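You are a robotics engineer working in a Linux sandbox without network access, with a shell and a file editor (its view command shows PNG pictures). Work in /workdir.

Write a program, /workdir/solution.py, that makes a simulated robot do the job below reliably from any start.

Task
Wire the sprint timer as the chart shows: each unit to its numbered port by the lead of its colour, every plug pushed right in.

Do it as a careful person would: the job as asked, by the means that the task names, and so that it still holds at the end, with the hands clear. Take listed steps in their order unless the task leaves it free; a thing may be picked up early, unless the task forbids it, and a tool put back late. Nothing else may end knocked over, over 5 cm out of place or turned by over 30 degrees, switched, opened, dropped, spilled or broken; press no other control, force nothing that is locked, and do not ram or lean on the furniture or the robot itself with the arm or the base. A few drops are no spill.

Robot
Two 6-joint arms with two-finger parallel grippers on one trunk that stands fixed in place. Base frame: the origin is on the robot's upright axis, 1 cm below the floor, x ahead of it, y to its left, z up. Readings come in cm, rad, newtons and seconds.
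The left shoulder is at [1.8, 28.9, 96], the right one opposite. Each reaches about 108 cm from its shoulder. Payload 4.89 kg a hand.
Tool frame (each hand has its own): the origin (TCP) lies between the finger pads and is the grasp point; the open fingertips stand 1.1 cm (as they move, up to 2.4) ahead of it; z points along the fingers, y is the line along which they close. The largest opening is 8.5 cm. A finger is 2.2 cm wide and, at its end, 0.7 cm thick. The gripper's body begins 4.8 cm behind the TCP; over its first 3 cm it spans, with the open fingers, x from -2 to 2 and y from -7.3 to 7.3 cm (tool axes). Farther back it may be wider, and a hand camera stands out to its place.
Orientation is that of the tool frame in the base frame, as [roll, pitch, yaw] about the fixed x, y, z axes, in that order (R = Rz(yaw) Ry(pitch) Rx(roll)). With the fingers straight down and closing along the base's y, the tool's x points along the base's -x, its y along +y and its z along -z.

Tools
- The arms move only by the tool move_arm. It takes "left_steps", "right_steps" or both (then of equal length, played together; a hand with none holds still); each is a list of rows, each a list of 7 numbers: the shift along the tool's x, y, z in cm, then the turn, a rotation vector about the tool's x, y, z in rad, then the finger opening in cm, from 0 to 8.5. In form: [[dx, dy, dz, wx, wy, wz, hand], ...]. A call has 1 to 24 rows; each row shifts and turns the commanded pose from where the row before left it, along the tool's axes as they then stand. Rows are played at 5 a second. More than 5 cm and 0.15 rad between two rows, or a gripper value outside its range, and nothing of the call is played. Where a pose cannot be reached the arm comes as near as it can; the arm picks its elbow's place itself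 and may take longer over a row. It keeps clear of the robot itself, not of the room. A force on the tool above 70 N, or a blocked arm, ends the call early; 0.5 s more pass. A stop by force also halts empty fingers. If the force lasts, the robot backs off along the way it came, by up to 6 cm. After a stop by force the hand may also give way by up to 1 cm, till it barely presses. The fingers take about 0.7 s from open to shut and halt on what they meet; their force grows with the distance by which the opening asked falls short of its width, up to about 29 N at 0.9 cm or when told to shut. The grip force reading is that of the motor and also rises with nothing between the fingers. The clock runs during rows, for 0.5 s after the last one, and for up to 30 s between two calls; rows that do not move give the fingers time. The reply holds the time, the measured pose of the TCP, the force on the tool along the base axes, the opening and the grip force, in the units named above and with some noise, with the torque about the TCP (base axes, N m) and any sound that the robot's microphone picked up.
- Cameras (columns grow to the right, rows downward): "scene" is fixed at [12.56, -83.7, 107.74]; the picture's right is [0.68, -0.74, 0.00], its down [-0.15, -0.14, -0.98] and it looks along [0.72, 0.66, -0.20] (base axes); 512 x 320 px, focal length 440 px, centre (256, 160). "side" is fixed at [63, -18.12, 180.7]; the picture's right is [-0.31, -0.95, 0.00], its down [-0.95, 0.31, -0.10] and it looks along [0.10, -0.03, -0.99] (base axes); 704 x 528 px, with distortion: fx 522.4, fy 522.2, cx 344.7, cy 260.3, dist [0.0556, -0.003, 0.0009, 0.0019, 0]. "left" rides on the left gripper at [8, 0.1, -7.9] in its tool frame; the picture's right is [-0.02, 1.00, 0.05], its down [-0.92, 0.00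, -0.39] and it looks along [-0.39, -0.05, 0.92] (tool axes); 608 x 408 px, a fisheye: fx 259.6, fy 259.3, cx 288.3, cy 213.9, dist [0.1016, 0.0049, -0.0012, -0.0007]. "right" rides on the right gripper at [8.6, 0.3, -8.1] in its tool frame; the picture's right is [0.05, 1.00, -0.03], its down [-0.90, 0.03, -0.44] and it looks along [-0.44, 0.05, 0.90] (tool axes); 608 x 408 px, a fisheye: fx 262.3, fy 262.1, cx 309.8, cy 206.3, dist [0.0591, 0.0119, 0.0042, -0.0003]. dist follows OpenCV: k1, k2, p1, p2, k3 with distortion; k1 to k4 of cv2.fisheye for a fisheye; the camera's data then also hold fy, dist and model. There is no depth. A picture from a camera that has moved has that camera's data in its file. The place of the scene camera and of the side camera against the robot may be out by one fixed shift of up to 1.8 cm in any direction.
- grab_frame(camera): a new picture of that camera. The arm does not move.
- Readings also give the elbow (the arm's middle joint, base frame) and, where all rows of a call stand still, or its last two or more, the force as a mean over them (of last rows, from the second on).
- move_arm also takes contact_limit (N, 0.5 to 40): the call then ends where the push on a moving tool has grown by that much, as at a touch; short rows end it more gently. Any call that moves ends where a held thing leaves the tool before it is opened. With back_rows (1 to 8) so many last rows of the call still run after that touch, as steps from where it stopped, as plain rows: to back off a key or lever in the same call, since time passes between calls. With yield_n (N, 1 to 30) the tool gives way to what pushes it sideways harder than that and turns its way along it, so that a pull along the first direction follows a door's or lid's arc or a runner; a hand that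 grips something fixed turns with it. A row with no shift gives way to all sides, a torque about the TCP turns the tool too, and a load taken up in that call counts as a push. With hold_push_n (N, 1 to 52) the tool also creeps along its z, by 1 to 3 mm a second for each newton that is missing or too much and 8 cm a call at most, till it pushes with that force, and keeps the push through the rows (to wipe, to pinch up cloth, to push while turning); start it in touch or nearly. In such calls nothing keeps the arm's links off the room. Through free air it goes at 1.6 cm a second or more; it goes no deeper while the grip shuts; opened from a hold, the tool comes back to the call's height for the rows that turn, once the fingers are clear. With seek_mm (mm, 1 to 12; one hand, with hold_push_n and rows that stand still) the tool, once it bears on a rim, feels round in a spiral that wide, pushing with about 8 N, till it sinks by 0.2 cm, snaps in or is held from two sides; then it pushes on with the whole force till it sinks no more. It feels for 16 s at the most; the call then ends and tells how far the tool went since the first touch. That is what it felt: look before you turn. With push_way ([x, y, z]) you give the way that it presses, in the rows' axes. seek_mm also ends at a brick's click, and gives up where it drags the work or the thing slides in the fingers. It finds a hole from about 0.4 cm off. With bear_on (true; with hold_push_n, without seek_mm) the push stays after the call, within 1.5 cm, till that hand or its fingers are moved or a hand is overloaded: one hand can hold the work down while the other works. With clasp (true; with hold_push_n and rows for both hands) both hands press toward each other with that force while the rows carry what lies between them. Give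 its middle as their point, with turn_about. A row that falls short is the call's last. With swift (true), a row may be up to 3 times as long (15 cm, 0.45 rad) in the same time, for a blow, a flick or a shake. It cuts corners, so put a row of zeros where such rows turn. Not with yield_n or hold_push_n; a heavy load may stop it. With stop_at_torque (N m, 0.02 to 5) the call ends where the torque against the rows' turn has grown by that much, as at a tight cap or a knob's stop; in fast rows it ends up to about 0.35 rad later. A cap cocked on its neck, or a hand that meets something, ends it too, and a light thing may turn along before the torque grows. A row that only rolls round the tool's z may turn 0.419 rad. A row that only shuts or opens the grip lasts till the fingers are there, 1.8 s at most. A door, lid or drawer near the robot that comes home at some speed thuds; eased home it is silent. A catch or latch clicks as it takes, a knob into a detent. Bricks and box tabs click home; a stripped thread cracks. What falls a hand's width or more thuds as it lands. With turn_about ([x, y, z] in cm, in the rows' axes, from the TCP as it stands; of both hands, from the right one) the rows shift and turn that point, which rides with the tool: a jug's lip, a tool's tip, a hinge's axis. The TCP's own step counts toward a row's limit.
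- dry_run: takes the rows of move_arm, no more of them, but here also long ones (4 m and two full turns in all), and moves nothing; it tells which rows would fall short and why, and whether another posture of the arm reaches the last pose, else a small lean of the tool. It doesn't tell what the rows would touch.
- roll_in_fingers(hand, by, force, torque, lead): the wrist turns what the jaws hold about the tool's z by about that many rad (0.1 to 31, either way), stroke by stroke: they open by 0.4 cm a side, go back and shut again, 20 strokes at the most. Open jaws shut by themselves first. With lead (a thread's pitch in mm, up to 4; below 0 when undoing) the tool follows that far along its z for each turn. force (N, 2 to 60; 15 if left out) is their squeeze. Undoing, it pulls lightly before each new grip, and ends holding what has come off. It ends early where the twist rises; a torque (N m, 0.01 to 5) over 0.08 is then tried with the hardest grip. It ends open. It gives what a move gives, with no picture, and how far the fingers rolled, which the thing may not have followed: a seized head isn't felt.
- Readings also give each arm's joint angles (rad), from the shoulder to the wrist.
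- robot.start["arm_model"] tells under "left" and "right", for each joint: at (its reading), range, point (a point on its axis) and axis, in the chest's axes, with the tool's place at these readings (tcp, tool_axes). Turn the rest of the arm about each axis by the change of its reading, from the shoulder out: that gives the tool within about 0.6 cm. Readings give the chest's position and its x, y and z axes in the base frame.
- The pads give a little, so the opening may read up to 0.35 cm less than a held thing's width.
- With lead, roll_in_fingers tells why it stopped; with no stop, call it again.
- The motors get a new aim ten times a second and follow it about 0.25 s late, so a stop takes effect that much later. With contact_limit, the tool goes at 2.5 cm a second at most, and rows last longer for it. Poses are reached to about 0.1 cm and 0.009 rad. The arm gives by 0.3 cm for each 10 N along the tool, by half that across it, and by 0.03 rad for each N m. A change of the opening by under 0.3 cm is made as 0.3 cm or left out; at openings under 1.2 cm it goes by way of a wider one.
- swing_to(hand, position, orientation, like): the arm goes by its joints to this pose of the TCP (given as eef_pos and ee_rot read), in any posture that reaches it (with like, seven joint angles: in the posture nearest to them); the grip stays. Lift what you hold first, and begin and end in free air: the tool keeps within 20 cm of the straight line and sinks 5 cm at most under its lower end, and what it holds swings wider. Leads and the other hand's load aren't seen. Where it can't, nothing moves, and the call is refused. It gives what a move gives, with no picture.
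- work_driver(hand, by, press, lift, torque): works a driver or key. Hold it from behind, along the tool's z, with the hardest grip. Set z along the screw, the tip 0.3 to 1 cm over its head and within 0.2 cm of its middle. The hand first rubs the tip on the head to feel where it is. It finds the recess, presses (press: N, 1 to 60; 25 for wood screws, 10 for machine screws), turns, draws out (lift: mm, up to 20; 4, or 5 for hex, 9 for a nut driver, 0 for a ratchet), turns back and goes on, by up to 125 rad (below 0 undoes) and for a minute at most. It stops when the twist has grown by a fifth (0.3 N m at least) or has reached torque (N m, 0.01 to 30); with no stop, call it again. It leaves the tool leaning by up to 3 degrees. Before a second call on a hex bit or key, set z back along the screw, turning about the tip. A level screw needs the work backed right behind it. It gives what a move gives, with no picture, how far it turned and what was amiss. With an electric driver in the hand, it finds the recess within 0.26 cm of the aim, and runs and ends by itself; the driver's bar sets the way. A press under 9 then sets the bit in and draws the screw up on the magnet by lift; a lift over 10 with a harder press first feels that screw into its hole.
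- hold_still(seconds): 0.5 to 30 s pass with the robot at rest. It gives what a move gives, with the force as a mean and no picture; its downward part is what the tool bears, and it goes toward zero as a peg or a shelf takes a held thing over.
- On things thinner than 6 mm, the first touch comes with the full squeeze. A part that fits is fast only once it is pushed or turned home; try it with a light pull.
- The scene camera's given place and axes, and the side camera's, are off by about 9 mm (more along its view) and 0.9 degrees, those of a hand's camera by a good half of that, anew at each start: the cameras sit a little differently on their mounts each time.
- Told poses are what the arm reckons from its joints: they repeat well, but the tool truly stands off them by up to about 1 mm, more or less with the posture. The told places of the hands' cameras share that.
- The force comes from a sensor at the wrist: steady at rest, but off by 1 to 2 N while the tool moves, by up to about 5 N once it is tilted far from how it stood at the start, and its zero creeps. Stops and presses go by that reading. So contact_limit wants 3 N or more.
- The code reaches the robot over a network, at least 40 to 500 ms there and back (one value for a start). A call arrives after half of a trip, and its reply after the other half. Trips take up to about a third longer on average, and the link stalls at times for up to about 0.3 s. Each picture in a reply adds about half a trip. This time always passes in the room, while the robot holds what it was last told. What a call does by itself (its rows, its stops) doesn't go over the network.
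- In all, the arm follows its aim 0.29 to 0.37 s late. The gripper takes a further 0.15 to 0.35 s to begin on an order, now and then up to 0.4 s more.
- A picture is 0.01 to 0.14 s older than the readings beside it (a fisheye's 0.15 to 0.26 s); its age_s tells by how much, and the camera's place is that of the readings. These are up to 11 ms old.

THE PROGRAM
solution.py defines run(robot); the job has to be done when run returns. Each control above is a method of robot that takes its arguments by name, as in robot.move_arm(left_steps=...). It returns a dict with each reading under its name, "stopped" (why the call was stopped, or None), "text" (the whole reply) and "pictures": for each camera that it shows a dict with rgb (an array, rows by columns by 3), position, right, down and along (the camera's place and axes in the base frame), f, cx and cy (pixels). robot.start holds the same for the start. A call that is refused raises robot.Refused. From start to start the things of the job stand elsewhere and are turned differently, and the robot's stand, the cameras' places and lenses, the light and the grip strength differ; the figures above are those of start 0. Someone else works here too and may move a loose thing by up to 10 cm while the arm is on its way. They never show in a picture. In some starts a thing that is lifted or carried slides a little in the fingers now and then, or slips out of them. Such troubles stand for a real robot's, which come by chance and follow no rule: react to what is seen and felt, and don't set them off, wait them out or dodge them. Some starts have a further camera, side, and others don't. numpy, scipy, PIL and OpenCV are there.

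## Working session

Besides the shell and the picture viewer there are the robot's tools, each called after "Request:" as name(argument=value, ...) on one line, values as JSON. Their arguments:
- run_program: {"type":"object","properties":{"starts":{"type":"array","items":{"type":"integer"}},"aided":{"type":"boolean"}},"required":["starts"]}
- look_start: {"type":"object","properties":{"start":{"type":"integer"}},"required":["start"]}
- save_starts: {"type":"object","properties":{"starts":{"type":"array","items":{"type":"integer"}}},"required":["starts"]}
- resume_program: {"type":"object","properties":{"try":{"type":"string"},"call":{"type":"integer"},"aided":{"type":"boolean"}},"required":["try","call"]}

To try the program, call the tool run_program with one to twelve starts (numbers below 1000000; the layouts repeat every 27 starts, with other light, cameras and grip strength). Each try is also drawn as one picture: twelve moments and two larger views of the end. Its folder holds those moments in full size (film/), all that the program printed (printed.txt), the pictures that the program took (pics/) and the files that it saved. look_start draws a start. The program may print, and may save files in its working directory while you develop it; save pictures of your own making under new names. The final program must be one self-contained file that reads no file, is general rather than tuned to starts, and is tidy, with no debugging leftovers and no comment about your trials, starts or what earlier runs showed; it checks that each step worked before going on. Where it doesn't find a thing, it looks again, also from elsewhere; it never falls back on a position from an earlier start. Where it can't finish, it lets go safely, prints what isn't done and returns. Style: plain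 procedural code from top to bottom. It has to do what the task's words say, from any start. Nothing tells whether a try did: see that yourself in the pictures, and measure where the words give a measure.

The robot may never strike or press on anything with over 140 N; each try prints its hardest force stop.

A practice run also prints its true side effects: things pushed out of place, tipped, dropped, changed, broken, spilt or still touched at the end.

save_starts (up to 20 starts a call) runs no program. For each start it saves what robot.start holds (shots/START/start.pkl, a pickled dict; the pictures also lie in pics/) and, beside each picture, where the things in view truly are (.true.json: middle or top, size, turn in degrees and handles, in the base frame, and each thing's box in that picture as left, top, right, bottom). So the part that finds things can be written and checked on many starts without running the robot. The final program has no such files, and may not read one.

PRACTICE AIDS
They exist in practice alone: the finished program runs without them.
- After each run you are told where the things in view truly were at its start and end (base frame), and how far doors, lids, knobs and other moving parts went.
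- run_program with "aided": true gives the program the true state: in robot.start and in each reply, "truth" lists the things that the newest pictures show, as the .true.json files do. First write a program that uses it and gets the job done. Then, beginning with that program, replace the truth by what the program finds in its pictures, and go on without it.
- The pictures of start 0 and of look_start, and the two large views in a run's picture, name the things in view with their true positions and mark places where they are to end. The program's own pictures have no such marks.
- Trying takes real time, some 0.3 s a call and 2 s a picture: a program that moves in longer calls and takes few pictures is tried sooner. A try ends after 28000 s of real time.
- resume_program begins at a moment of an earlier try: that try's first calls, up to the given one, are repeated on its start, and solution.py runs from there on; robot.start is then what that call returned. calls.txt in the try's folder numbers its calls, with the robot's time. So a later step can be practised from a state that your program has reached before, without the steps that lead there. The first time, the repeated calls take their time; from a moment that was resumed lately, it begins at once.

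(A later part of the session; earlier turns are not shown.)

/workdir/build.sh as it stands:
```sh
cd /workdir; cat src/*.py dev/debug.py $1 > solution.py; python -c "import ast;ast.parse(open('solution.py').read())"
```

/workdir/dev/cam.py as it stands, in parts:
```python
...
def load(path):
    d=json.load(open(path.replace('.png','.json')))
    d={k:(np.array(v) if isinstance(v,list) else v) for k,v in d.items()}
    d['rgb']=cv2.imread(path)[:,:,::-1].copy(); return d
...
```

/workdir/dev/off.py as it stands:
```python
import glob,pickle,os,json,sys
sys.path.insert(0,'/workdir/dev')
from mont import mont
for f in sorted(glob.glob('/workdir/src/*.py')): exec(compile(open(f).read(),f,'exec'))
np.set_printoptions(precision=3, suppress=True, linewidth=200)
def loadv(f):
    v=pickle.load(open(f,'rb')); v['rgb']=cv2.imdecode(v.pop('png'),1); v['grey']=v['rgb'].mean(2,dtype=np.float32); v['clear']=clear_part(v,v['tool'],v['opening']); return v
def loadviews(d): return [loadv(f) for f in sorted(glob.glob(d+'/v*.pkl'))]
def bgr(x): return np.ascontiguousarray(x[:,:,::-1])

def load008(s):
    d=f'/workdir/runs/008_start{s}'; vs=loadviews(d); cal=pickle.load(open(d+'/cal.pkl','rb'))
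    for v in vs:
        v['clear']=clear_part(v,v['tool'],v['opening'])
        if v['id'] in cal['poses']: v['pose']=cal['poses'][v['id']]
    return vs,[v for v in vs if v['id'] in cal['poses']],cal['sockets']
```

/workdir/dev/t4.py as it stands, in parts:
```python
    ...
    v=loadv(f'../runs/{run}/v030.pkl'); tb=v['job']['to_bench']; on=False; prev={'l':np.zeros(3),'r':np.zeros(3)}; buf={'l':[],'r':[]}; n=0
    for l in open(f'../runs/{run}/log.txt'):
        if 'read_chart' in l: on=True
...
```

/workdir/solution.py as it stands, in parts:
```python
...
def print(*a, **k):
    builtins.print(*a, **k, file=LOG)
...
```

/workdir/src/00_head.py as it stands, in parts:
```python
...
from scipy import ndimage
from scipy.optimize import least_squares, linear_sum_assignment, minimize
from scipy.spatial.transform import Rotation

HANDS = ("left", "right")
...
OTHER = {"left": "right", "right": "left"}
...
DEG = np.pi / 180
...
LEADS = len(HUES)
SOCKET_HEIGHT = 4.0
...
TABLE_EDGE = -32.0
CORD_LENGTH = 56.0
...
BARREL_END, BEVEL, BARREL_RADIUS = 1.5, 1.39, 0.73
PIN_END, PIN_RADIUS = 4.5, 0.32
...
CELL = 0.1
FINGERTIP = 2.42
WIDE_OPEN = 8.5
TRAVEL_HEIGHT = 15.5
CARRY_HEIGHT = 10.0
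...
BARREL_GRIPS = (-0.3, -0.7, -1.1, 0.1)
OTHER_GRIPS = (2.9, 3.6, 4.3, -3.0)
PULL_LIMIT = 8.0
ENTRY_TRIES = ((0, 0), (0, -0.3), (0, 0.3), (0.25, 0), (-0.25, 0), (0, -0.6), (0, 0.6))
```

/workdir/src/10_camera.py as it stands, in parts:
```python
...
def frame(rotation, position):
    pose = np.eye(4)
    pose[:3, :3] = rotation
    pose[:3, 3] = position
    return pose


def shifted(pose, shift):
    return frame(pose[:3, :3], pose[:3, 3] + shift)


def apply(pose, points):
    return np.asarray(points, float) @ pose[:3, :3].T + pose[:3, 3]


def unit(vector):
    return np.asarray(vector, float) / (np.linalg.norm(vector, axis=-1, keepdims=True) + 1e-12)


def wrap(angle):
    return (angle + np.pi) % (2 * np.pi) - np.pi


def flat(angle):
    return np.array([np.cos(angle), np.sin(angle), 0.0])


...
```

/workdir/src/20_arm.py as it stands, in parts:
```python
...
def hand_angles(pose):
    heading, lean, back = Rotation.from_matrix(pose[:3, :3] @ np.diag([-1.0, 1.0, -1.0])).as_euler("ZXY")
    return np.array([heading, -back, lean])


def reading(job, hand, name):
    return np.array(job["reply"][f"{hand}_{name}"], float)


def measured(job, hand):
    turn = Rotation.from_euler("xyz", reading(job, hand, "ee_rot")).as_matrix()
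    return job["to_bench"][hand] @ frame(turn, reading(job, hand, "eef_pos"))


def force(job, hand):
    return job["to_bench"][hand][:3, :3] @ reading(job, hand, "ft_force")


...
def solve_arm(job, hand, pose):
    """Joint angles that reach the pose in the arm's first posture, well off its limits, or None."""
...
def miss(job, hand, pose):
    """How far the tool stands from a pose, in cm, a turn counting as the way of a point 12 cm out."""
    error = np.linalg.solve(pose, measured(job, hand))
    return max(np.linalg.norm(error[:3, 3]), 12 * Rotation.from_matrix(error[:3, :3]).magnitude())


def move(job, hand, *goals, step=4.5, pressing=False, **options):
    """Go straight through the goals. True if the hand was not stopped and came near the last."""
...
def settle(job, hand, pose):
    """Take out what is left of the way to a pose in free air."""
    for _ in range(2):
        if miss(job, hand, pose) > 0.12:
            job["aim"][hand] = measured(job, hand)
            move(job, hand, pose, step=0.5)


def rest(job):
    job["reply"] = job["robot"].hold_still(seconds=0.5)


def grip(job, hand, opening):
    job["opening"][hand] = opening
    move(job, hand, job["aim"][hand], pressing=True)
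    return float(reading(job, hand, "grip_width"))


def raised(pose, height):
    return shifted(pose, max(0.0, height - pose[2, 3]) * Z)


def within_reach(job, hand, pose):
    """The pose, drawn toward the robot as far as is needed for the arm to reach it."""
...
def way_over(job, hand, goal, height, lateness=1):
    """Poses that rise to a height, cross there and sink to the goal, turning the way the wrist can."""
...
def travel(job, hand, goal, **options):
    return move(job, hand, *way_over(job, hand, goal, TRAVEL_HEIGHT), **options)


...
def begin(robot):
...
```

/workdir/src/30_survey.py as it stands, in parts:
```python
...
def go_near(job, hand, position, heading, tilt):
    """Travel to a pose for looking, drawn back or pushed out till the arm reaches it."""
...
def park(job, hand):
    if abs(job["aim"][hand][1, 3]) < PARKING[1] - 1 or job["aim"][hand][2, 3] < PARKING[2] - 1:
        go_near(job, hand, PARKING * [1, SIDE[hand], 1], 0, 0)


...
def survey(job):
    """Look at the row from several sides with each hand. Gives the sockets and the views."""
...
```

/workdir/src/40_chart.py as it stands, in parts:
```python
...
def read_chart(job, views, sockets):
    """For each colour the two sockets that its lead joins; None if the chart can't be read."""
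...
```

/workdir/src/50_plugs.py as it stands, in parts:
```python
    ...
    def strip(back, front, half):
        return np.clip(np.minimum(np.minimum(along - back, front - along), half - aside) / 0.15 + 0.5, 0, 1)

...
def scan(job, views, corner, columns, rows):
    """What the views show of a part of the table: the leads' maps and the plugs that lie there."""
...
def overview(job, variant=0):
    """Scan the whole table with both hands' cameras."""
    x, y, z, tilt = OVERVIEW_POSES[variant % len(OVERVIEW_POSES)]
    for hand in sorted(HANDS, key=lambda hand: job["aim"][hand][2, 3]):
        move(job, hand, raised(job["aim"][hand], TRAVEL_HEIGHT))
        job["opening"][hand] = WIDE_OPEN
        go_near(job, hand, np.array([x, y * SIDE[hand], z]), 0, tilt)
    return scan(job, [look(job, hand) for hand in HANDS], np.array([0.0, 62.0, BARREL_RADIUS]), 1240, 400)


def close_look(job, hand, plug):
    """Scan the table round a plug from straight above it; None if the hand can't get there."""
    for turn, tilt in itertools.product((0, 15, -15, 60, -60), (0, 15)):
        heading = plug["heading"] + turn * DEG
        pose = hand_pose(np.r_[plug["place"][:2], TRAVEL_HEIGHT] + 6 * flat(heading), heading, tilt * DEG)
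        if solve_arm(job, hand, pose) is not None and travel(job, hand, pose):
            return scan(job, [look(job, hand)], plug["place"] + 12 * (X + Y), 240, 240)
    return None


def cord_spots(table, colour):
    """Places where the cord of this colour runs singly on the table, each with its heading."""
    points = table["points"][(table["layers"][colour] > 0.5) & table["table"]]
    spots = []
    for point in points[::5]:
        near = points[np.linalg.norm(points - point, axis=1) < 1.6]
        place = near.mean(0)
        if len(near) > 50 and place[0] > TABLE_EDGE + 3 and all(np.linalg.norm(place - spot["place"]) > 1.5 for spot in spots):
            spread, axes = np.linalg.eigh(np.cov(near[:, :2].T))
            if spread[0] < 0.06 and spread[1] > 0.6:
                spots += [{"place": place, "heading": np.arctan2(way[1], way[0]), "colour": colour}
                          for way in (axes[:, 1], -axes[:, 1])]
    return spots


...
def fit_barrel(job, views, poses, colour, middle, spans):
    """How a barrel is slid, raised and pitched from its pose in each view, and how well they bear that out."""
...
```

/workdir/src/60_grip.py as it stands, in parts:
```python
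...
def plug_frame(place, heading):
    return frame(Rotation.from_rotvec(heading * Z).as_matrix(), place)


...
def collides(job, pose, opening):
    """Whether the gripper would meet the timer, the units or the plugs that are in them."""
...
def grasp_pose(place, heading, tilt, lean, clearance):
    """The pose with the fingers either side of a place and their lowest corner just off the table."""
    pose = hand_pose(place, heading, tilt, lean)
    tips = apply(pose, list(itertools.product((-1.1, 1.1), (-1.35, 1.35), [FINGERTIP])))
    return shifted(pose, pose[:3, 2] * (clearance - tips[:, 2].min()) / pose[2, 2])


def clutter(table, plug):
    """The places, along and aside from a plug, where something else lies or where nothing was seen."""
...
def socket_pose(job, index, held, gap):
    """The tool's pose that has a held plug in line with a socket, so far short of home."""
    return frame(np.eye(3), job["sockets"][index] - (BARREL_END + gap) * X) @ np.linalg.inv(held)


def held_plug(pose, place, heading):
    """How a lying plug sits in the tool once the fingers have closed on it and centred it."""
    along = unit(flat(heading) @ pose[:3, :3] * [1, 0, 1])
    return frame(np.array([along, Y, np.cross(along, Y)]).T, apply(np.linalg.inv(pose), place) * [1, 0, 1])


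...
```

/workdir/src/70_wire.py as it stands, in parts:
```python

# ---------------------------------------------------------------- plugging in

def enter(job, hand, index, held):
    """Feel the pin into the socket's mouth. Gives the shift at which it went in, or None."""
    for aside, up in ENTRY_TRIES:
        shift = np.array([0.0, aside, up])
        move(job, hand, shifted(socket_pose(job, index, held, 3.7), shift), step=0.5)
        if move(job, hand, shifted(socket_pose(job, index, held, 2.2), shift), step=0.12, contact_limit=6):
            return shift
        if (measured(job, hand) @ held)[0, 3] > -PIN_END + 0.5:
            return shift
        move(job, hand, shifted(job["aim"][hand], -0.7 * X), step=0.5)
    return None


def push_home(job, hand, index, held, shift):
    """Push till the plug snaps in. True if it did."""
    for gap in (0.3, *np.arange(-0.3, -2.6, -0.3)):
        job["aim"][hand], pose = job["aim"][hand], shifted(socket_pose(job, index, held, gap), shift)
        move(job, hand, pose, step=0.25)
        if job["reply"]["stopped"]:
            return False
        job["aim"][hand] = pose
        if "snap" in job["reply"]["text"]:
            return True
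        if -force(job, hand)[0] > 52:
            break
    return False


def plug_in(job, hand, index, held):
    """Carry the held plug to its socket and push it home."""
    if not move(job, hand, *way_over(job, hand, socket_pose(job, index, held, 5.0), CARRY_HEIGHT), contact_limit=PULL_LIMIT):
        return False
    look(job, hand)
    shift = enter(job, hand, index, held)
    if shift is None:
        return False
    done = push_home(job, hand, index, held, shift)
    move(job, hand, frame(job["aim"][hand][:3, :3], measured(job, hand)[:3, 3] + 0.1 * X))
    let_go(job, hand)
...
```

```bash
cd /workdir && python - <<'EOF'
p='src/50_plugs.py'; s=open(p).read()
s=s.replace('''        move(job, hand, raised(job["aim"][hand], TRAVEL_HEIGHT))
        job["opening"][hand] = WIDE_OPEN''','''        job["opening"][hand] = WIDE_OPEN''')
s=s.replace("(0, 15, -15, 60, -60), (0, 15)","(0, 20, -20, 60, -60, 120, -120), (0, 15)")
open(p,'w').write(s)
p='src/60_grip.py'; s=open(p).read()
s=s[:s.index('def held_plug')]
s+='''def held_plug(pose, place):
    """How a level plug sits in the tool once the fingers have closed on it and centred it."""
    along = unit(np.cross(Y, pose[2, :3]))
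    return frame(np.array([along, Y, np.cross(along, Y)]).T, apply(np.linalg.inv(pose), place) * [1, 0, 1])


def earlier_grips(job, thing):
    """The places along a plug or cord at which it was gripped before without leaving this spot."""
    return [offset for colour, place, offset in job["grips"]
            if colour == thing["colour"] and np.linalg.norm(place - thing["place"]) < 2.5]


def grip_options(job, table, thing, offsets):
    """Ways to grip a plug or a cord, cheapest first. A firm one is good for plugging in."""
    spots, options = clutter(table, thing), []
    allowance = 0.06 + 0.3 * max(0, job["setbacks"][thing["colour"]] - 2)
    for offset, narrow in itertools.product(offsets, (0.0, 0.8)):
        opening = GRIP_OPENING - narrow - 0.7 * (offset in OTHER_GRIPS)
        covered = ((np.abs(spots[:, 0] - offset) < 1.25) & (np.abs(spots[:, 1]) < opening / 2 + 0.85)).sum() * CELL ** 2
        across = spots[np.abs(spots[:, 1]) < 1.1, 0]
        ahead, behind = (((across > back) & (across < front)).sum() > 8 for back, front in ((offset, PIN_END), (-2.0, offset)))
        draw = 5.0 if behind and offset > BARREL_END else -4.0 * ahead
        repeats = sum(abs(offset - earlier) < 1.5 for earlier in earlier_grips(job, thing))
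        base = 20 * covered + 0.5 * narrow + 0.6 * abs(offset - offsets[0]) + 2 * (offset < -2) + 6 * repeats
        for tilt, lean, turn in itertools.product(GRIP_TILTS, GRIP_LEANS, GRIP_TURNS):
            firm = offset in BARREL_GRIPS and covered < allowance and tilt > 0 and tilt + 1.3 * abs(lean) < 32
            options.append({"cost": base + 10 * (not firm) + abs(tilt - 12 * firm) / 16 + (lean / 12) ** 2 + abs(turn) / 4,
                            "firm": firm, "offset": offset, "opening": opening, "angles": (turn, tilt, lean), "draw": draw,
                            "clearance": max(0.0, 0.2 + 0.25 * (offset in BARREL_GRIPS and covered > 0.06) - 0.01 * abs(lean))})
    return sorted(options, key=lambda option: option["cost"])


def plan_grip(job, table, thing, hands, index=None):
    """The best way to grip a plug that is to go into a socket, or else a cord; None if there is none."""
    best, reaches = None, {}
    for option in grip_options(job, table, thing, (0.0,) if index is None else BARREL_GRIPS + OTHER_GRIPS):
        if best and best["cost"] <= option["cost"]:
            break
        turn, tilt, lean = np.array(option["angles"]) * DEG
        pose = grasp_pose(thing["place"] + option["offset"] * flat(thing["heading"]), thing["heading"] + turn,
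                          tilt, lean, option["clearance"])
        if any(collides(job, each, option["opening"]) for each in (pose, backed_off(pose))):
            continue
        for hand in hands:
            if (hand, option["angles"]) not in reaches:
                reaches[hand, option["angles"]] = solve_arm(job, hand, pose) is not None
            if reaches[hand, option["angles"]]:
                home = option["firm"] and solve_arm(job, hand, socket_pose(job, index, held_plug(pose, thing["place"]), -1.5)) is not None
                cost = option["cost"] + 11 * (option["firm"] and not home)
                if best is None or cost < best["cost"]:
                    best = dict(option, hand=hand, pose=pose, firm=home, cost=cost, thing=thing, index=index)
    return best


def hands_for(job, place):
    """Both hands, first the one on whose side a place lies."""
    return HANDS if apply(np.linalg.inv(job["to_bench"]["left"]), place)[1] > 0 else HANDS[::-1]


def backed_off(pose):
    return shifted(pose, -3 * pose[:3, 2])


def let_go(job, hand, opening=GRIP_OPENING):
    grip(job, hand, opening)
    clear = backed_off(job["aim"][hand])
    move(job, hand, clear, raised(clear, TRAVEL_HEIGHT), step=1.5)


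def take(job, hand, pose, opening):
    """Come down to a pose and close. Gives the width held, or zero if the way was blocked."""
    job["opening"][hand] = opening
    if not travel(job, hand, backed_off(pose)):
        return 0.0
    settle(job, hand, backed_off(pose))
    move(job, hand, pose, step=0.4, contact_limit=6)
    return grip(job, hand, 0.0) if miss(job, hand, pose) < 0.8 else 0.0


def can_plug_from(job, index, place, heading):
    """Whether one hand could both take a plug that lay so and push it into the socket."""
    poses = [grasp_pose(place, heading, tilt * DEG, 0.0, 0.2) for tilt in GRIP_TILTS[:2]]
    return any(solve_arm(job, hand, socket_pose(job, index, held_plug(pose, place), -1.5)) is not None
               and solve_arm(job, hand, pose) is not None for hand in HANDS for pose in poses)


def free_place(job, table, plan, held):
    """The tool's pose that lays a held plug down nearby, clear of other leads and with its cord trailing."""
    plug, socket = plan["thing"], job["sockets"][plan["index"]]
    others = np.max([layer for colour, layer in table["layers"].items() if colour != plug["colour"]], axis=0) > 0.5
    own = (table["layers"][plug["colour"]] > 0.5) & (np.linalg.norm(table["points"] - plug["place"], axis=2) > 5)
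    room = ndimage.distance_transform_edt(table["table"] & ~others & ~own)[::15, ::15].ravel() * CELL
    places = table["points"][::15, ::15].reshape(-1, 3)
    trail = places - plug["place"] + 8 * flat(plug["heading"])
    headings = np.arctan2(trail[:, 1], trail[:, 0])
    cost = (np.maximum(0, 4.5 - room) ** 2 + 0.2 * np.abs(np.linalg.norm(places - plug["place"], axis=1) - 8)
            + 1.5 * np.abs(wrap(headings - plug["heading"])) + 2 * np.maximum(0, np.abs(headings) - 2.2)
            + np.maximum(0, np.abs(places[:, 0] - TABLE_EDGE / 2 + 1) - 7) + 0.05 * np.abs(places[:, 1] - socket[1])
            + 2 * np.maximum(0, 10 - np.linalg.norm(trail, axis=1)))
    for colour, place, _ in job["grips"]:
        cost += 3 * (colour == plug["colour"]) * (np.linalg.norm(places - place, axis=1) < 4)
    for index, colour in job["plugged"].items():
        cost += (colour == plug["colour"]) * np.maximum(0, np.linalg.norm(places - job["sockets"][index], axis=1) - 0.85 * CORD_LENGTH)
    for handy in (True, False):
        for best in np.argsort(cost)[:400]:
            pose = plug_frame(places[best] + 0.2 * Z, headings[best]) @ np.linalg.inv(held)
            if (not collides(job, pose, GRIP_OPENING) and solve_arm(job, plan["hand"], pose) is not None
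                    and (not handy or can_plug_from(job, plan["index"], places[best] - 3 * flat(headings[best]), headings[best]))):
                return pose
    return plan["pose"]


def pull_limit(job, colour):
    return min(PULL_LIMIT + job["setbacks"][colour], 2 * PULL_LIMIT)


def draw_out(job, plan):
    """Slide the held plug lengthwise from under what lies across it."""
    hand = plan["hand"]
    for part in (1.0, 0.6):
        pose = shifted(job["aim"][hand], part * plan["draw"] * flat(plan["thing"]["heading"]) + 0.7 * Z)
        if plan["draw"] and not collides(job, pose, 2 * BARREL_RADIUS) and solve_arm(job, hand, pose) is not None:
            move(job, hand, shifted(job["aim"][hand], 0.5 * Z), pose, contact_limit=PULL_LIMIT)
            return


def set_down(job, hand, height):
    """Lower the hand to a height, as far as there is room, and let go."""
    pose = job["aim"][hand]
    while pose[2, 3] > height + 0.4 and not collides(job, shifted(pose, -0.4 * Z), GRIP_OPENING):
        pose = shifted(pose, -0.4 * Z)
    if pose is not job["aim"][hand]:
        move(job, hand, pose, contact_limit=5)
    let_go(job, hand)


def lay_down(job, table, plan, held):
    """Put the held plug where it can be gripped well."""
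    hand, pose = plan["hand"], free_place(job, table, plan, held)
    for height in (pose[2, 3] + 2.5, CARRY_HEIGHT):
        way = way_over(job, hand, pose, height)
        if not any(collides(job, each, 2 * BARREL_RADIUS) for each in way):
            break
    move(job, hand, *way, contact_limit=pull_limit(job, plan["thing"]["colour"]))
    set_down(job, hand, pose[2, 3])


def best_cord_grip(job, table, colour, hands, remoteness):
    """The plan for the best grip on a cord, given what each place costs."""
    spots = sorted(cord_spots(table, colour), key=lambda spot: remoteness(spot["place"]))
    best = None
    for spot in spots:
        extra = remoteness(spot["place"])
        if best and best["cost"] < extra + 10:
            break
        plan = plan_grip(job, table, spot, hands or hands_for(job, spot["place"]))
        if plan:
            plan["cost"] += extra + abs(spot["heading"])
            best = plan if best is None or plan["cost"] < best["cost"] else best
    return best


def pull_cord(job, table, colour, pair, plug):
    """Bring out by its cord a plug that can't be gripped, or one that is hidden or hangs off the table."""
    anchor, target = job["sockets"][sorted(pair, key=lambda index: index not in job["plugged"])]
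    if plug:
        plan = best_cord_grip(job, table, colour, None, lambda place: np.linalg.norm(place - plug["place"] + 6 * flat(plug["heading"])))
    else:
        plan = best_cord_grip(job, table, colour, None, lambda place: place[0] - 0.5 * np.linalg.norm(place - anchor))
    if plan is None:
        return
    hand, spot = plan["hand"], plan["thing"]
    park(job, OTHER[hand])
    near = close_look(job, hand, spot)
    plan = near and best_cord_grip(job, near, colour, [hand], lambda place: np.linalg.norm(place - spot["place"])) or plan
    job["grips"].append((colour, spot["place"], 0.0))
    if 0.2 < take(job, hand, plan["pose"], plan["opening"]) < 0.8:
        start = plan["pose"][:3, 3]
        if plug:
            end = start + 6 * unit(plan["thing"]["place"] - plug["place"])
            end[0] = max(start[0] - 12, TABLE_EDGE + 6)
            places = [start + Z, end + Z, end]
        else:
            side = np.sign(target[1] - anchor[1]) * (-1) ** (job["setbacks"][colour] // 2)
            places = [start + 4 * Z, np.array([-5.0, (anchor[1] + start[1]) / 2, 25.0]),
                      np.array([-9.0, anchor[1] + 18 * side, CARRY_HEIGHT])]
        for place in places:
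            move(job, hand, within_reach(job, hand, frame(plan["pose"][:3, :3], place)), contact_limit=pull_limit(job, colour))
    set_down(job, hand, plan["pose"][2, 3] + 0.5)
'''
open(p,'w').write(s)

open('src/70_wire.py','w').write('''

# ---------------------------------------------------------------- plugging in

def holds_barrel(job, hand):
    return 1.2 < reading(job, hand, "grip_width") < 1.6


def see_held(job, plan, held):
    """Look at the held plug over and before its socket. Gives how it sits in the fingers, or None."""
    hand, colour, views = plan["hand"], plan["thing"]["colour"], []
    pose = socket_pose(job, plan["index"], held, 5.5)
    for way in (way_over(job, hand, raised(pose, CARRY_HEIGHT), CARRY_HEIGHT, lateness=2), [pose]):
        if not (move(job, hand, *way, contact_limit=pull_limit(job, colour)) and holds_barrel(job, hand)):
            return None
        views.append(look(job, hand))
    slip, support = fit_barrel(job, views, [view["tool"] @ held for view in views], colour, (0.0, 0.3, 0.0), (1.2, 1.0, 0.4))
    home = socket_pose(job, plan["index"], held @ slip, 1.2)
    if support < LEAST_SUPPORT or collides(job, home, 2 * BARREL_RADIUS) or solve_arm(job, hand, home) is None:
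        return None
    return held @ slip


def enter(job, hand, index, held):
    """Feel the pin into the socket's mouth. Gives how the plug then proves to sit in the tool, or None."""
    for aside, up in ENTRY_TRIES:
        guess = held @ frame(np.eye(3), [0.0, -aside, -up])
        move(job, hand, socket_pose(job, index, guess, 3.7), step=0.5)
        settle(job, hand, socket_pose(job, index, guess, 3.7))
        move(job, hand, socket_pose(job, index, guess, 2.2), step=0.12, contact_limit=6)
        if not holds_barrel(job, hand):
            return None
        if (measured(job, hand) @ guess)[0, 3] > 0.5 - PIN_END:
            return guess
        move(job, hand, shifted(job["aim"][hand], -0.7 * X), step=0.5)
    return None


def push_home(job, hand, home, step):
    """Push on to the tool's pose at home, and past it while the arm gives, till the plug snaps in. True if it did."""
    idle, snapped = force(job, hand)[0], False
    for beyond in np.arange(-0.3, 2.5, step):
        if not move(job, hand, shifted(home, beyond * X), step=0.25, pressing=True):
            return "snap" in job["reply"]["text"]
        snapped, push = "snap" in job["reply"]["text"], idle - force(job, hand)[0]
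        if snapped or push > PUSH_LIMIT or measured(job, hand)[0, 3] > home[0, 3] + 0.35:
            break
    move(job, hand, shifted(job["aim"][hand], -ARM_GIVE * max(push, 0.0) * X), pressing=True)
    return snapped or "snap" in job["reply"]["text"]


def socket_gap(job, hand, index):
    """How far the plug in a socket stands short of home, as the camera sees it; None if there is none."""
    park(job, OTHER[hand])
    job["opening"][hand] = WIDE_OPEN
    for back, tilt in ((3.0, 20), (1.0, 10)):
        go_near(job, hand, job["sockets"][index] * Y + [-back, 0.0, CARRY_HEIGHT + 1], 0, tilt)
        home = plug_frame(job["sockets"][index] - BARREL_END * X, 0.0)
        slip, support = fit_barrel(job, [look(job, hand)], [home], job["plugged"][index], (-1.2, 0.0, 0.0), (1.6, 0.05, 0.01))
        if support > LEAST_SUPPORT:
            return -slip[0, 3]
    return None


def seat(job, index):
    """Look at the plug in a socket, and grip it anew and push it if it isn't home."""
    socket = job["sockets"][index]
    for offset in (*SEATING_GRIPS, None):
        grips = [(hand, shifted(grasp_pose(socket * Y + ((offset or 0.0) - BARREL_END) * X + BARREL_RADIUS * Z, 0.0, tilt * DEG, 0.0, 0.0),
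                                (SOCKET_HEIGHT - BARREL_RADIUS) * Z)) for tilt in GRIP_TILTS[:3] for hand in hands_for(job, socket)]
        hand, home = min(grips, key=lambda each: solve_arm(job, each[0], shifted(each[1], 1.5 * X)) is None)
        gap = socket_gap(job, hand, index)
        if gap is None or gap > HOME_GAP:
            job["home"].discard(index)
        elif offset is None:
            job["home"].add(index)
        if gap is None:
            del job["plugged"][index]
        if gap is None or offset is None or index in job["home"]:
            return
        if take(job, hand, shifted(home, -max(gap, 0.0) * X), GRIP_OPENING) > 0.2 and push_home(job, hand, shifted(home, 0.3 * X), 0.25):
            job["home"].add(index)
        let_go(job, hand)


def plug_in(job, plan, held):
    """Carry the held plug to its socket, push it in and let go. False if it didn't get in."""
    hand, index = plan["hand"], plan["index"]
    for _ in range(2):
        seen = see_held(job, plan, held)
        if seen is None:
            return False
        felt = enter(job, hand, index, seen)
        if felt is not None:
            snapped = push_home(job, hand, socket_pose(job, index, felt, 0.0), 0.3)
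            let_go(job, hand)
            job["plugged"][index] = plan["thing"]["colour"]
            if snapped:
                job["home"].add(index)
            else:
                seat(job, index)
            return True
    return False


def wire_one(job, table, plan):
    """Look at a plug from close by, then plug it in or lay it where it can be gripped better."""
    hand, plug = plan["hand"], plan["thing"]
    park(job, OTHER[hand])
    near = close_look(job, hand, plug)
    seen = [each for each in (near["plugs"] if near else [])
            if each["colour"] == plug["colour"] and np.linalg.norm(each["place"] - plug["place"]) < 3.5]
    seen.sort(key=lambda each: np.linalg.norm(each["place"] - plug["place"]) - 5 * each["score"])
    plan = plan_grip(job, near, seen[0], [hand], plan["index"]) if seen else None
    if plan is None:
        job["grips"] += [(plug["colour"], plug["place"], offset) for offset in (BARREL_GRIPS[0], OTHER_GRIPS[0])]
        return
    job["grips"].append((plug["colour"], plug["place"], plan["offset"]))
    if take(job, hand, plan["pose"], plan["opening"]) < 0.2:
        let_go(job, hand, plan["opening"])
        return
    held = held_plug(measured(job, hand), plan["thing"]["place"])
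    draw_out(job, plan)
    if plan["firm"] and holds_barrel(job, hand) and plug_in(job, plan, held):
        return
    if reading(job, hand, "grip_width") > 0.2:
        lay_down(job, table, plan, held)
    else:
        let_go(job, hand)


# ---------------------------------------------------------------- the order of the work

def free_plugs(job, table, colour):
    count = 2 - list(job["plugged"].values()).count(colour)
    return [plug for plug in table["plugs"] if plug["colour"] == colour][:count]


def next_lead(job, table, wiring, colours):
    """The lead to begin with so that the least is buried under finished leads or dragged along."""
    cords = {colour: table["points"][table["layers"][colour] > 0.5][::10] for colour in colours}
    harm = {}
    for first, later in itertools.permutations(colours, 2):
        ends = job["sockets"][wiring[first]] * Y - 4 * X
        tip = ends.mean(0) - X * np.sqrt(max(1.0, CORD_LENGTH ** 2 - np.ptp(ends[:, 1]) ** 2)) / 2
        loop = np.concatenate([np.linspace(end, tip, 20) for end in ends])
        harm[first, later] = sum(np.exp(-cdist([plug["place"]], loop).min() ** 2 / 25) * (1 + (plug["place"][0] / TABLE_EDGE * 4 - 2) ** 2)
                                 for plug in free_plugs(job, table, later))
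        harm[first, later] += sum((cdist([plug["place"]], cords[later]) < 2).any() for plug in free_plugs(job, table, first))
        if (cdist(cords[first], cords[later]) < 0.8).any():
            harm[first, later] += np.linalg.norm(cords[first].mean(0) - loop.mean(0)) / 10
    return min(itertools.permutations(colours), key=lambda order: sum(harm[pair] for pair in itertools.combinations(order, 2)))[0]


def choose_plug(job, table, colour, pair):
    """The plan for the plug of this lead that goes next, and into which socket; None if none can be gripped."""
    free = sorted(index for index in pair if index not in job["plugged"])
    plugs = free_plugs(job, table, colour)
    plugs.sort(key=lambda plug, left=sum(flat(each["heading"] + np.pi / 2) for each in plugs): plug["place"] @ left)
    plans = []
    for (side, plug), (end, index) in itertools.product(enumerate(plugs), enumerate(free)):
        plan = len(earlier_grips(job, plug)) < 4 and plan_grip(job, table, plug, hands_for(job, (plug["place"] + job["sockets"][index]) / 2), index)
        if plan:
            far_out = np.mean([each["place"][0] for each in plugs]) < 0.4 * TABLE_EDGE
            plans.append(dict(plan, cost=plan["cost"] + 3 * (side != end) + 6 * ((index == pair[0]) != far_out)))
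    return min(plans, key=lambda plan: plan["cost"], default=None)


def wire_leads(job, wiring):
    """Work on one lead after the other; a stubborn one is put off, and given up in the end."""
    colour = None
    while True:
        rounds = {name: job["setbacks"][name] // PATIENCE for name, pair in wiring.items() if not set(pair) <= set(job["plugged"])}
        if not rounds or min(rounds.values()) >= ROUNDS:
            return
        due = [name for name in rounds if rounds[name] == min(rounds.values())]
        table = overview(job, 0)
        if colour not in due:
            colour = next_lead(job, table, wiring, due)
        for variant in (1, 2):
            if not free_plugs(job, table, colour):
                table = overview(job, variant)
        count, plan = len(job["plugged"]), choose_plug(job, table, colour, wiring[colour])
        if plan:
            wire_one(job, table, plan)
        else:
            stuck = [plug for plug in free_plugs(job, table, colour) if plug["score"] > 0.75]
            pull_cord(job, table, colour, wiring[colour], stuck[0] if stuck else None)
        job["setbacks"][colour] += len(job["plugged"]) == count


def wire_timer(job):
    """Do the job. Gives what is left undone."""
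    job["sockets"], views = survey(job)
    if job["sockets"] is None:
        return ["everything, as the row of sockets was not found"]
    wiring = read_chart(job, views, job["sockets"])
    if wiring is None:
        return ["everything, as the chart could not be read"]
    for _ in range(ROUNDS):
        wire_leads(job, wiring)
        plugged = sorted(job["plugged"])
        for index in plugged:
            seat(job, index)
        if job["home"] == set(plugged):
            break
    return [f"the {colour} lead at its {end}" for colour, pair in wiring.items()
            for end, index in zip(("unit", "port"), pair) if index not in job["home"]]


def run(robot):
    job = begin(robot)
    try:
        undone = wire_timer(job)
    except robot.Refused as refusal:
        undone = [f"{2 * LEADS - len(job['home'])} plugs, as the robot refused a call: {refusal}"]
    print("Not done: " + "; ".join(undone) if undone else "All plugs are home.")
    for hand in HANDS:
        if job["opening"][hand] < GRIP_OPENING:
            set_down(job, hand, FINGERTIP + 1)
        park(job, hand)
''')
p='src/00_head.py'; s=open(p).read()
s=s.replace("from scipy.optimize import least_squares, linear_sum_assignment, minimize\n","from scipy.optimize import least_squares, linear_sum_assignment\nfrom scipy.spatial.distance import cdist\n")
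s=s.replace("PULL_LIMIT = 8.0\n","""SEATING_GRIPS = (-0.9, -2.8)
GRIP_TILTS = (12, 20, 28, 0, -15)
GRIP_LEANS = (0, 8, -8, 15, -15, 22, -22, 30, -30)
GRIP_TURNS = (0, 8, -8, 14, -14)
GRIP_OPENING = 3.0
PULL_LIMIT, PUSH_LIMIT = 8.0, 50.0
ARM_GIVE = 0.025
HOME_GAP = 0.3
LEAST_SUPPORT = 0.3
PATIENCE, ROUNDS = 5, 3
""")
open(p,'w').write(s)
EOF
cat > dev/debug.py <<'EOF'

import pickle, builtins, sys, time
DBG = {"n": 0}
LOG = open("log.txt", "w", buffering=1)
def log(*a): builtins.print(*a, file=LOG)
np.set_printoptions(precision=3, suppress=True, linewidth=200)
def spy(after=None, before=None):
    def put(name):
        f = globals()[name]
        def g(*a, **k):
            if before: before(*a, **k)
            r = f(*a, **k)
            if after: after(r, *a, **k)
            return r
        globals()[name] = g
    return put
_look = look
def look(job, hand):
    rb = job["robot"]
    class Spy:
        def __getattr__(self, k): return getattr(rb, k)
        def grab_frame(self, **kw):
            r = rb.grab_frame(**kw); DBG["truth"] = r.get("truth"); return r
    job["robot"] = Spy()
    try: v = _look(job, hand)
    finally: job["robot"] = rb
    v["to_bench"] = job["to_bench"][hand].copy(); v["truth"] = DBG["truth"]
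    v["by"] = sys._getframe(1).f_code.co_name
    DBG["n"] += 1; v["id"] = DBG["n"]; v["clock"] = job["reply"]["clock"]
    d = {k: x for k, x in v.items() if k in ("f","fy","cx","cy","dist","hand","told","pose","tool","opening","id","clock","to_bench","truth","by")}
    d["job"] = {k: x for k, x in job.items() if k not in ("robot", "reply")}
    d["png"] = cv2.imencode(".png", v["rgb"])[1]
    pickle.dump(d, open(f"v{DBG['n']:03d}.pkl", "wb"))
    log("   look", v["id"], hand, v["by"], v["clock"])
    return v
def brief(job, hand):
    r = job["reply"]; m = measured(job, hand)
    ex = [l for l in r['text'].split('\n') if not l.startswith(('left_', 'right_', 'chest', 'clock', 'stopped')) and 'allow a turn' not in l]
    return f"t={r['clock']} p={np.round(m[:3,3],2).tolist()} a={np.round(hand_angles(m)/DEG,1).tolist()} F={np.round(force(job,hand),1).tolist()} w={r[hand+'_grip_width']} g={r[hand+'_grip_force']} {(r['stopped'] or '')[:150]} {ex or ''}"
spy(lambda ok, job, hand, *goals, **kw: log("   mv", hand[0], "ok" if ok else "NO", sys._getframe(2).f_code.co_name, kw.get("contact_limit", ""), f"miss={miss(job,hand,goals[-1]):.2f}", brief(job, hand)))("move")
def pl(p): return f"{p['colour']}({p['place'][0]:.0f},{p['place'][1]:.0f},{p['heading']/DEG:.0f})s{p.get('score',0):.2f}"
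def plan_text(plan): return plan and f"{pl(plan['thing'])}>{plan['index']} {plan['hand'][0]} {'FIRM' if plan['firm'] else 'shift'} c{plan['cost']:.0f} o{plan['offset']} {plan['angles']} d{plan['draw']:.0f}".replace(", ", ",")
def after_plan(plan, job, table, thing, hands, index=None):
    if len(hands) == 1 and index is not None: log("PLAN", plan_text(plan) or pl(thing) + " none")
spy(after_plan)("plan_grip")
spy(lambda plan, job, table, colour, pair: log("CHOICE", plan_text(plan) or colour + " none", "|", " ".join(pl(p) for p in table["plugs"])))("choose_plug")
spy(lambda plan, *a: log("CORD", plan_text(plan)))("best_cord_grip")
spy(lambda pose, *a: log("LAY", f"({pose[0,3]:.0f},{pose[1,3]:.0f},{hand_angles(pose)[0]/DEG:.0f})"))("free_place")
spy(lambda w, *a: log("TAKE", f"w{w:.2f}"))("take")
spy(lambda r, job, views, *a: log("FIT" if len(views) > 1 else "GAP", f"{r[0][0,3]:.2f},{r[0][2,3]:.2f},{np.arcsin(r[0][2,0])/DEG:.0f},s{r[1]:.2f}"))("fit_barrel")
spy(before=lambda job, plan, held: job.update(held=(plan["thing"]["colour"], held, plan["index"])))("see_held")
spy(before=lambda job, hand, index: job.update(checked=index))("socket_gap")
spy(lambda w, job, *a: (job.update(wiring=w), log("WIRING", w)))("read_chart")
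spy(lambda r, job: log("END", r, job["setbacks"], job["reply"]["clock"], f"cpu {time.process_time():.0f}"))("wire_timer")
EOF
cat > dev/lg.py <<'EOF'
# compact log: lg.py [-a] prefix...   (without -a plain successes are shortened)
import re,sys,glob
full='-a' in sys.argv
for run in [d for a in sys.argv[1:] if a!='-a' for d in sorted(glob.glob(f'/workdir/runs/{a}' if '_start' in a else f'/workdir/runs/{a}*'))]:
    print('==',run[14:]); items=[['']]; last=''; gaps=[]
    for l in open(run+'/log.txt'):
        w=l.split()
        if w[0]=='look': last=w[1]
        elif w[0]=='CHOICE': items.append([f'v{last}',' '.join(w[1:w.index('|')])])
        elif w[0]=='PLAN': items[-1][1]=' '.join(w[1:])
        elif w[0]=='WIRING':
            if eval(l[7:])!={'red':[10,8],'green':[11,7],'orange':[0,6],'yellow':[9,5],'blue':[1,4],'white':[2,3]}: print(l)
        elif w[0]=='GAP': items[-1].append('g'+w[1].split(',')[0]+w[1].split(',')[-1][:4])
        elif w[0]=='END': items.append([l.strip()])
        elif w[0]=='TAKE': items[-1].append(w[1])
        elif w[0]=='mv':
            if w[2]=='NO' or 'reach' in l: items[-1].append('NO:'+w[3]+('(reach)' if 'reach' in l else '')+('(lost)' if re.search('leav|left the|no longer',l) else ''))
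            if 'snap' in l: items[-1].append('SNAP'+re.search(r"F=\[(-?\d+)",l).group(1))
            elif 'heard' in l: items[-1].append(re.search(r"heard: (\w+)",l).group(1))
        else: items[-1].append(' '.join(w))
    line=''
    for it in items:
        t=' '.join(it)
        if not full and len(it)==5 and 'SNAP' in it[-1]: line+=it[0]+':'+re.sub(r's\d\.\d+','',it[1].split()[0])+' '
        else:
            if line: print('  ok',line); line=''
            if t: print(t.replace('0.','.'))
    if line: print('  ok',line)
EOF
cat > dev/t8.py <<'EOF'
# offline check of the planning on saved overviews
from off import *
import time
class R: pass
def jobof(run,vid):
    d='/workdir/runs/'+run; l,r=loadv(f'{d}/v{vid:03d}.pkl'),loadv(f'{d}/v{vid+1:03d}.pkl'); s=int(run.split('start')[1])
    rb=R(); rb.start=pickle.load(open(f'../shots/{s if os.path.exists(f"../shots/{s}") else s%27}/start.pkl','rb')); job=begin(rb)
    job.update({k:v for k,v in l['job'].items() if not (k=='setbacks' and isinstance(v,list))})
    return job,scan(job,[l,r],np.array([0.0,62.0,BARREL_RADIUS]),1240,400)
W={'red':[10,8],'green':[11,7],'orange':[0,6],'yellow':[9,5],'blue':[1,4],'white':[2,3]}
def pl(p): return f"{p['colour']}({p['place'][0]:.0f},{p['place'][1]:.0f},{p['heading']/DEG:.0f})s{p.get('score',0):.2f}"
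def pt(plan): return plan and f"{pl(plan['thing'])}>{plan['index']} {plan['hand'][0]} {plan['firm']} c{plan['cost']:.0f} o{plan['offset']} {plan['angles']} d{plan['draw']:.0f}"
if __name__=='__main__':
  for run,vid in (('009_start2',17),('009_start9',17),('009_start16',17),('009_start23',17),('009_start2',37),('009_start2',94)):
    t=time.time(); job,table=jobof(run,vid); print(run,vid,' '.join(pl(p) for p in table['plugs']))
    cs=[c for c in W if not set(W[c])<=set(job['plugged'])]; order=[]; rest=list(cs)
    while rest: c=next_lead(job,table,W,rest); order.append(c); rest.remove(c)
    for c in order:
        plan=choose_plug(job,table,c,W[c]); print('  ',c,pt(plan),len(cord_spots(table,c)),round(time.time()-t,1))
        if plan and not plan['firm']: p=free_place(job,table,plan,held_plug(plan['pose'],plan['thing']['place'])); print('     lay',p[:3,3],hand_angles(p)/DEG)
        if not plan: a=job['sockets'][W[c][1]]; print('     cord',pt(best_cord_grip(job,table,c,None,lambda place: place[0]-0.5*np.linalg.norm(place-a))))
EOF
cd dev && python t8.py
```

```text
009_start2 17 red(-14,7,-81)s1.03 red(-18,6,-81)s1.02 orange(-13,-5,84)s1.02 orange(-17,-4,84)s1.01 yellow(-21,20,-93)s1.02 yellow(-25,20,-96)s1.01 green(-27,-12,90)s1.03 green(-23,-12,90)s1.02 blue(-5,16,-57)s0.99 blue(-9,16,-60)s0.98 white(-9,-3,87)s0.99 white(-5,-3,87)s0.96
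   red red(-14,7,-81)s1.03>10 l True c0 o-0.3 (0, 12, 0) d-0 46 2.6
   green green(-27,-12,90)s1.03>11 l True c0 o-0.3 (0, 12, 0) d-0 58 3.3
   white white(-9,-3,87)s0.99>3 r True c0 o-0.3 (0, 12, 0) d-0 66 4.1
   orange orange(-13,-5,84)s1.02>0 r True c0 o-0.3 (0, 12, 0) d-0 72 4.8
   blue blue(-5,16,-57)s0.99>4 l True c1 o-0.7 (0, 20, 8) d-0 54 5.5
   yellow yellow(-21,20,-93)s1.02>9 l False c14 o-3.0 (0, 0, 0) d-4 60 6.2
     lay [-23.404  13.94    2.82 ] [-101.461   -0.       0.   ]
009_start9 17 red(-13,17,-93)s1.02 red(-17,19,-87)s0.96 orange(-19,-6,69)s1.03 orange(-16,-7,69)s1.02 yellow(-27,11,-111)s1.03 yellow(-23,10,-114)s1.02 green(-25,-17,51)s0.97 green(-28,-14,57)s0.96 blue(-16,6,-108)s1.00 blue(-12,4,-105)s1.00 white(-7,-4,84)s0.97 white(-3,-4,81)s0.94 white(-3,-9,-90)s0.60
   white white(-7,-4,84)s0.97>3 r True c0 o-0.3 (0, 12, -8) d-0 58 2.3
   red red(-13,17,-93)s1.02>10 l False c12 o2.9 (0, 0, 0) d-0 52 2.9
     lay [-19.      8.278   2.82 ] [-110.173   -0.       0.   ]
   green green(-28,-14,57)s0.96>11 l True c0 o-0.3 (0, 12, 0) d-0 6 3.6
   orange orange(-16,-7,69)s1.02>0 r True c0 o-0.3 (0, 12, 0) d-0 74 4.3
   blue blue(-16,6,-108)s1.00>1 r True c0 o-0.3 (0, 12, 0) d-0 60 5.1
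   yellow yellow(-23,10,-114)s1.02>9 l True c0 o-0.3 (0, 12, 0) d-0 46 5.7
009_start16 17 red(-17,14,-102)s1.00 red(-12,13,-96)s0.99 orange(-17,-15,72)s1.02 orange(-14,-17,72)s1.02 yellow(-24,3,-108)s0.99 yellow(-21,2,-111)s0.99 green(-21,-8,96)s1.01 green(-25,-10,81)s0.99 blue(-3,5,-96)s0.98 blue(-7,6,-93)s0.97 white(-7,-5,90)s0.95 white(-3,-5,93)s0.91
   white white(-7,-5,90)s0.95>3 l True c0 o-0.3 (0, 12, -8) d-0 64 2.8
   blue blue(-7,6,-93)s0.97>4 l True c3 o-0.3 (0, 12, 8) d-0 4 3.6
   red red(-12,13,-96)s0.99>10 l True c0 o-0.3 (0, 12, 0) d-0 36 4.3
   yellow yellow(-21,2,-111)s0.99>9 l True c0 o-0.3 (0, 12, 0) d-0 52 5.0
   orange orange(-14,-17,72)s1.02>0 r True c0 o-0.3 (0, 12, 0) d-0 74 5.7
   green green(-25,-10,81)s0.99>11 l True c0 o-0.3 (0, 12, 0) d-0 46 6.4
009_start23 17 red(-13,18,-66)s1.02 red(-17,16,-72)s1.01 orange(-12,0,54)s1.02 orange(-8,-2,57)s1.01 yellow(-25,0,-96)s0.99 yellow(-21,-0,-96)s0.99 green(-26,-16,87)s1.03 green(-22,-16,87)s1.02 blue(-3,10,-102)s0.96 blue(-7,11,-102)s0.96 white(-4,-17,96)s1.03 white(-9,-17,96)s0.98
   white white(-9,-17,96)s0.98>3 r True c0 o-0.3 (0, 12, 0) d-0 50 2.3
   blue blue(-7,11,-102)s0.96>4 l True c5 o-0.3 (0, 12, 15) d-0 10 3.1
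   red red(-13,18,-66)s1.02>10 l True c0 o-0.3 (0, 12, 0) d-0 66 3.9
   green green(-26,-16,87)s1.03>11 l True c0 o-0.3 (0, 12, 0) d-0 64 4.7
   orange orange(-12,0,54)s1.02>6 l True c0 o-0.3 (0, 12, 0) d-0 74 5.5
   yellow yellow(-21,-0,-96)s0.99>9 l True c0 o-0.3 (0, 12, 0) d-0 60 6.2
009_start2 37 red(-19,4,-72)s0.95 red(-17,2,-87)s0.68 orange(-17,-4,84)s0.99 orange(-13,-6,84)s0.68 yellow(-20,13,165)s0.99 yellow(-22,19,123)s0.81 green(-18,1,12)s0.60 blue(-12,-14,-84)s0.69 blue(-13,-12,102)s0.63
   orange orange(-17,-4,84)s0.99>0 r False c24 o2.9 (0, 0, 0) d-4 66 2.3
     lay [-24.928   7.747   2.82 ] [108.668  -0.      0.   ]
   red red(-19,4,-72)s0.95>10 l False c16 o-1.1 (0, 0, 0) d-4 46 2.8
     lay [-22.408  -4.404   3.07 ] [-94.807  -0.      0.   ]
   yellow yellow(-20,13,165)s0.99>9 r False c13 o4.3 (0, 0, 0) d5 14 3.2
     lay [-17.946  25.549   2.82 ] [109.657  -0.      0.   ]
   green green(-18,1,12)s0.60>11 l False c14 o-3.0 (0, 0, 0) d-4 24 3.3
     lay [-12.701  11.962   2.82 ] [42.8 -0.   0. ]
009_start2 94 red(-10,6,-120)s0.65 red(-9,8,57)s0.63 red(-5,19,-96)s0.56 orange(-3,-5,39)s0.95 orange(-12,6,9)s0.60 green(-29,2,-177)s0.60 blue(-11,-11,-90)s0.64 blue(-11,-8,96)s0.62 blue(-11,-13,-87)s0.61 white(-8,-15,135)s0.57
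   orange orange(-3,-5,39)s0.95>0 r False c54 o-3.0 (-8, 28, -22) d-4 42 2.8
     lay [-13.501  -5.516   3.185] [134.834  28.      0.   ]
   green green(-29,2,-177)s0.60>11 l False c13 o4.3 (0, 0, 0) d5 10 3.0
     lay [-25.258  16.612   2.82 ] [107.005  -0.      0.   ]
```

```bash
cd /workdir && python - <<'EOF'
p='src/50_plugs.py'; s=open(p).read()
s=s.replace('''[(table["layers"][colour] > 0.5) & table["table"]]
    spots''','''[(table["layers"][colour] > 0.3) & table["table"]]
    spots''').replace("len(near) > 50","len(near) > 40").replace("spread[0] < 0.06 and spread[1] > 0.6","spread[0] < 0.07 and spread[1] > 0.6")
open(p,'w').write(s)
p='src/70_wire.py'; s=open(p).read()
s=s.replace("for offset in (BARREL_GRIPS[0], OTHER_GRIPS[0])]","for offset in BARREL_GRIPS]")
s=s.replace('''            if each["colour"] == plug["colour"] and np.linalg.norm''','''            if each["colour"] == plug["colour"] and each["score"] > 0.65 and np.linalg.norm''')
s=s.replace('''        if plan:
            far_out''','''        if plan and plan["cost"] < 30 + 4 * job["setbacks"][colour]:
            far_out''')
s=s.replace('''cost=plan["cost"] + 3 * (side != end)''','''cost=plan["cost"] - 30 * min(plug["score"], 0.85) + 3 * (side != end)''')
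open(p,'w').write(s)
EOF
cd dev && python t8.py | grep -v lay | awk '{print $1,$(NF-1)}' | tr '\n' ' '; cd .. && sh build.sh
```

```text
009_start2 white(-9,-3,87)s0.99 red 48 green 60 white 70 orange 76 blue 58 yellow 66 009_start9 white(-3,-4,81)s0.94 white 62 red 58 green 6 orange 80 blue 62 yellow 48 009_start16 white(-7,-5,90)s0.95 white 66 blue 30 red 56 yellow 54 orange 78 green 52 009_start23 white(-4,-17,96)s1.03 white 56 blue 50 red 66 green 60 orange 74 yellow 64 009_start2 blue(-12,-14,-84)s0.69 orange 68 red 48 yellow 14 green 24 009_start2 blue(-11,-13,-87)s0.61 orange 42 cord 0) green 10 
```

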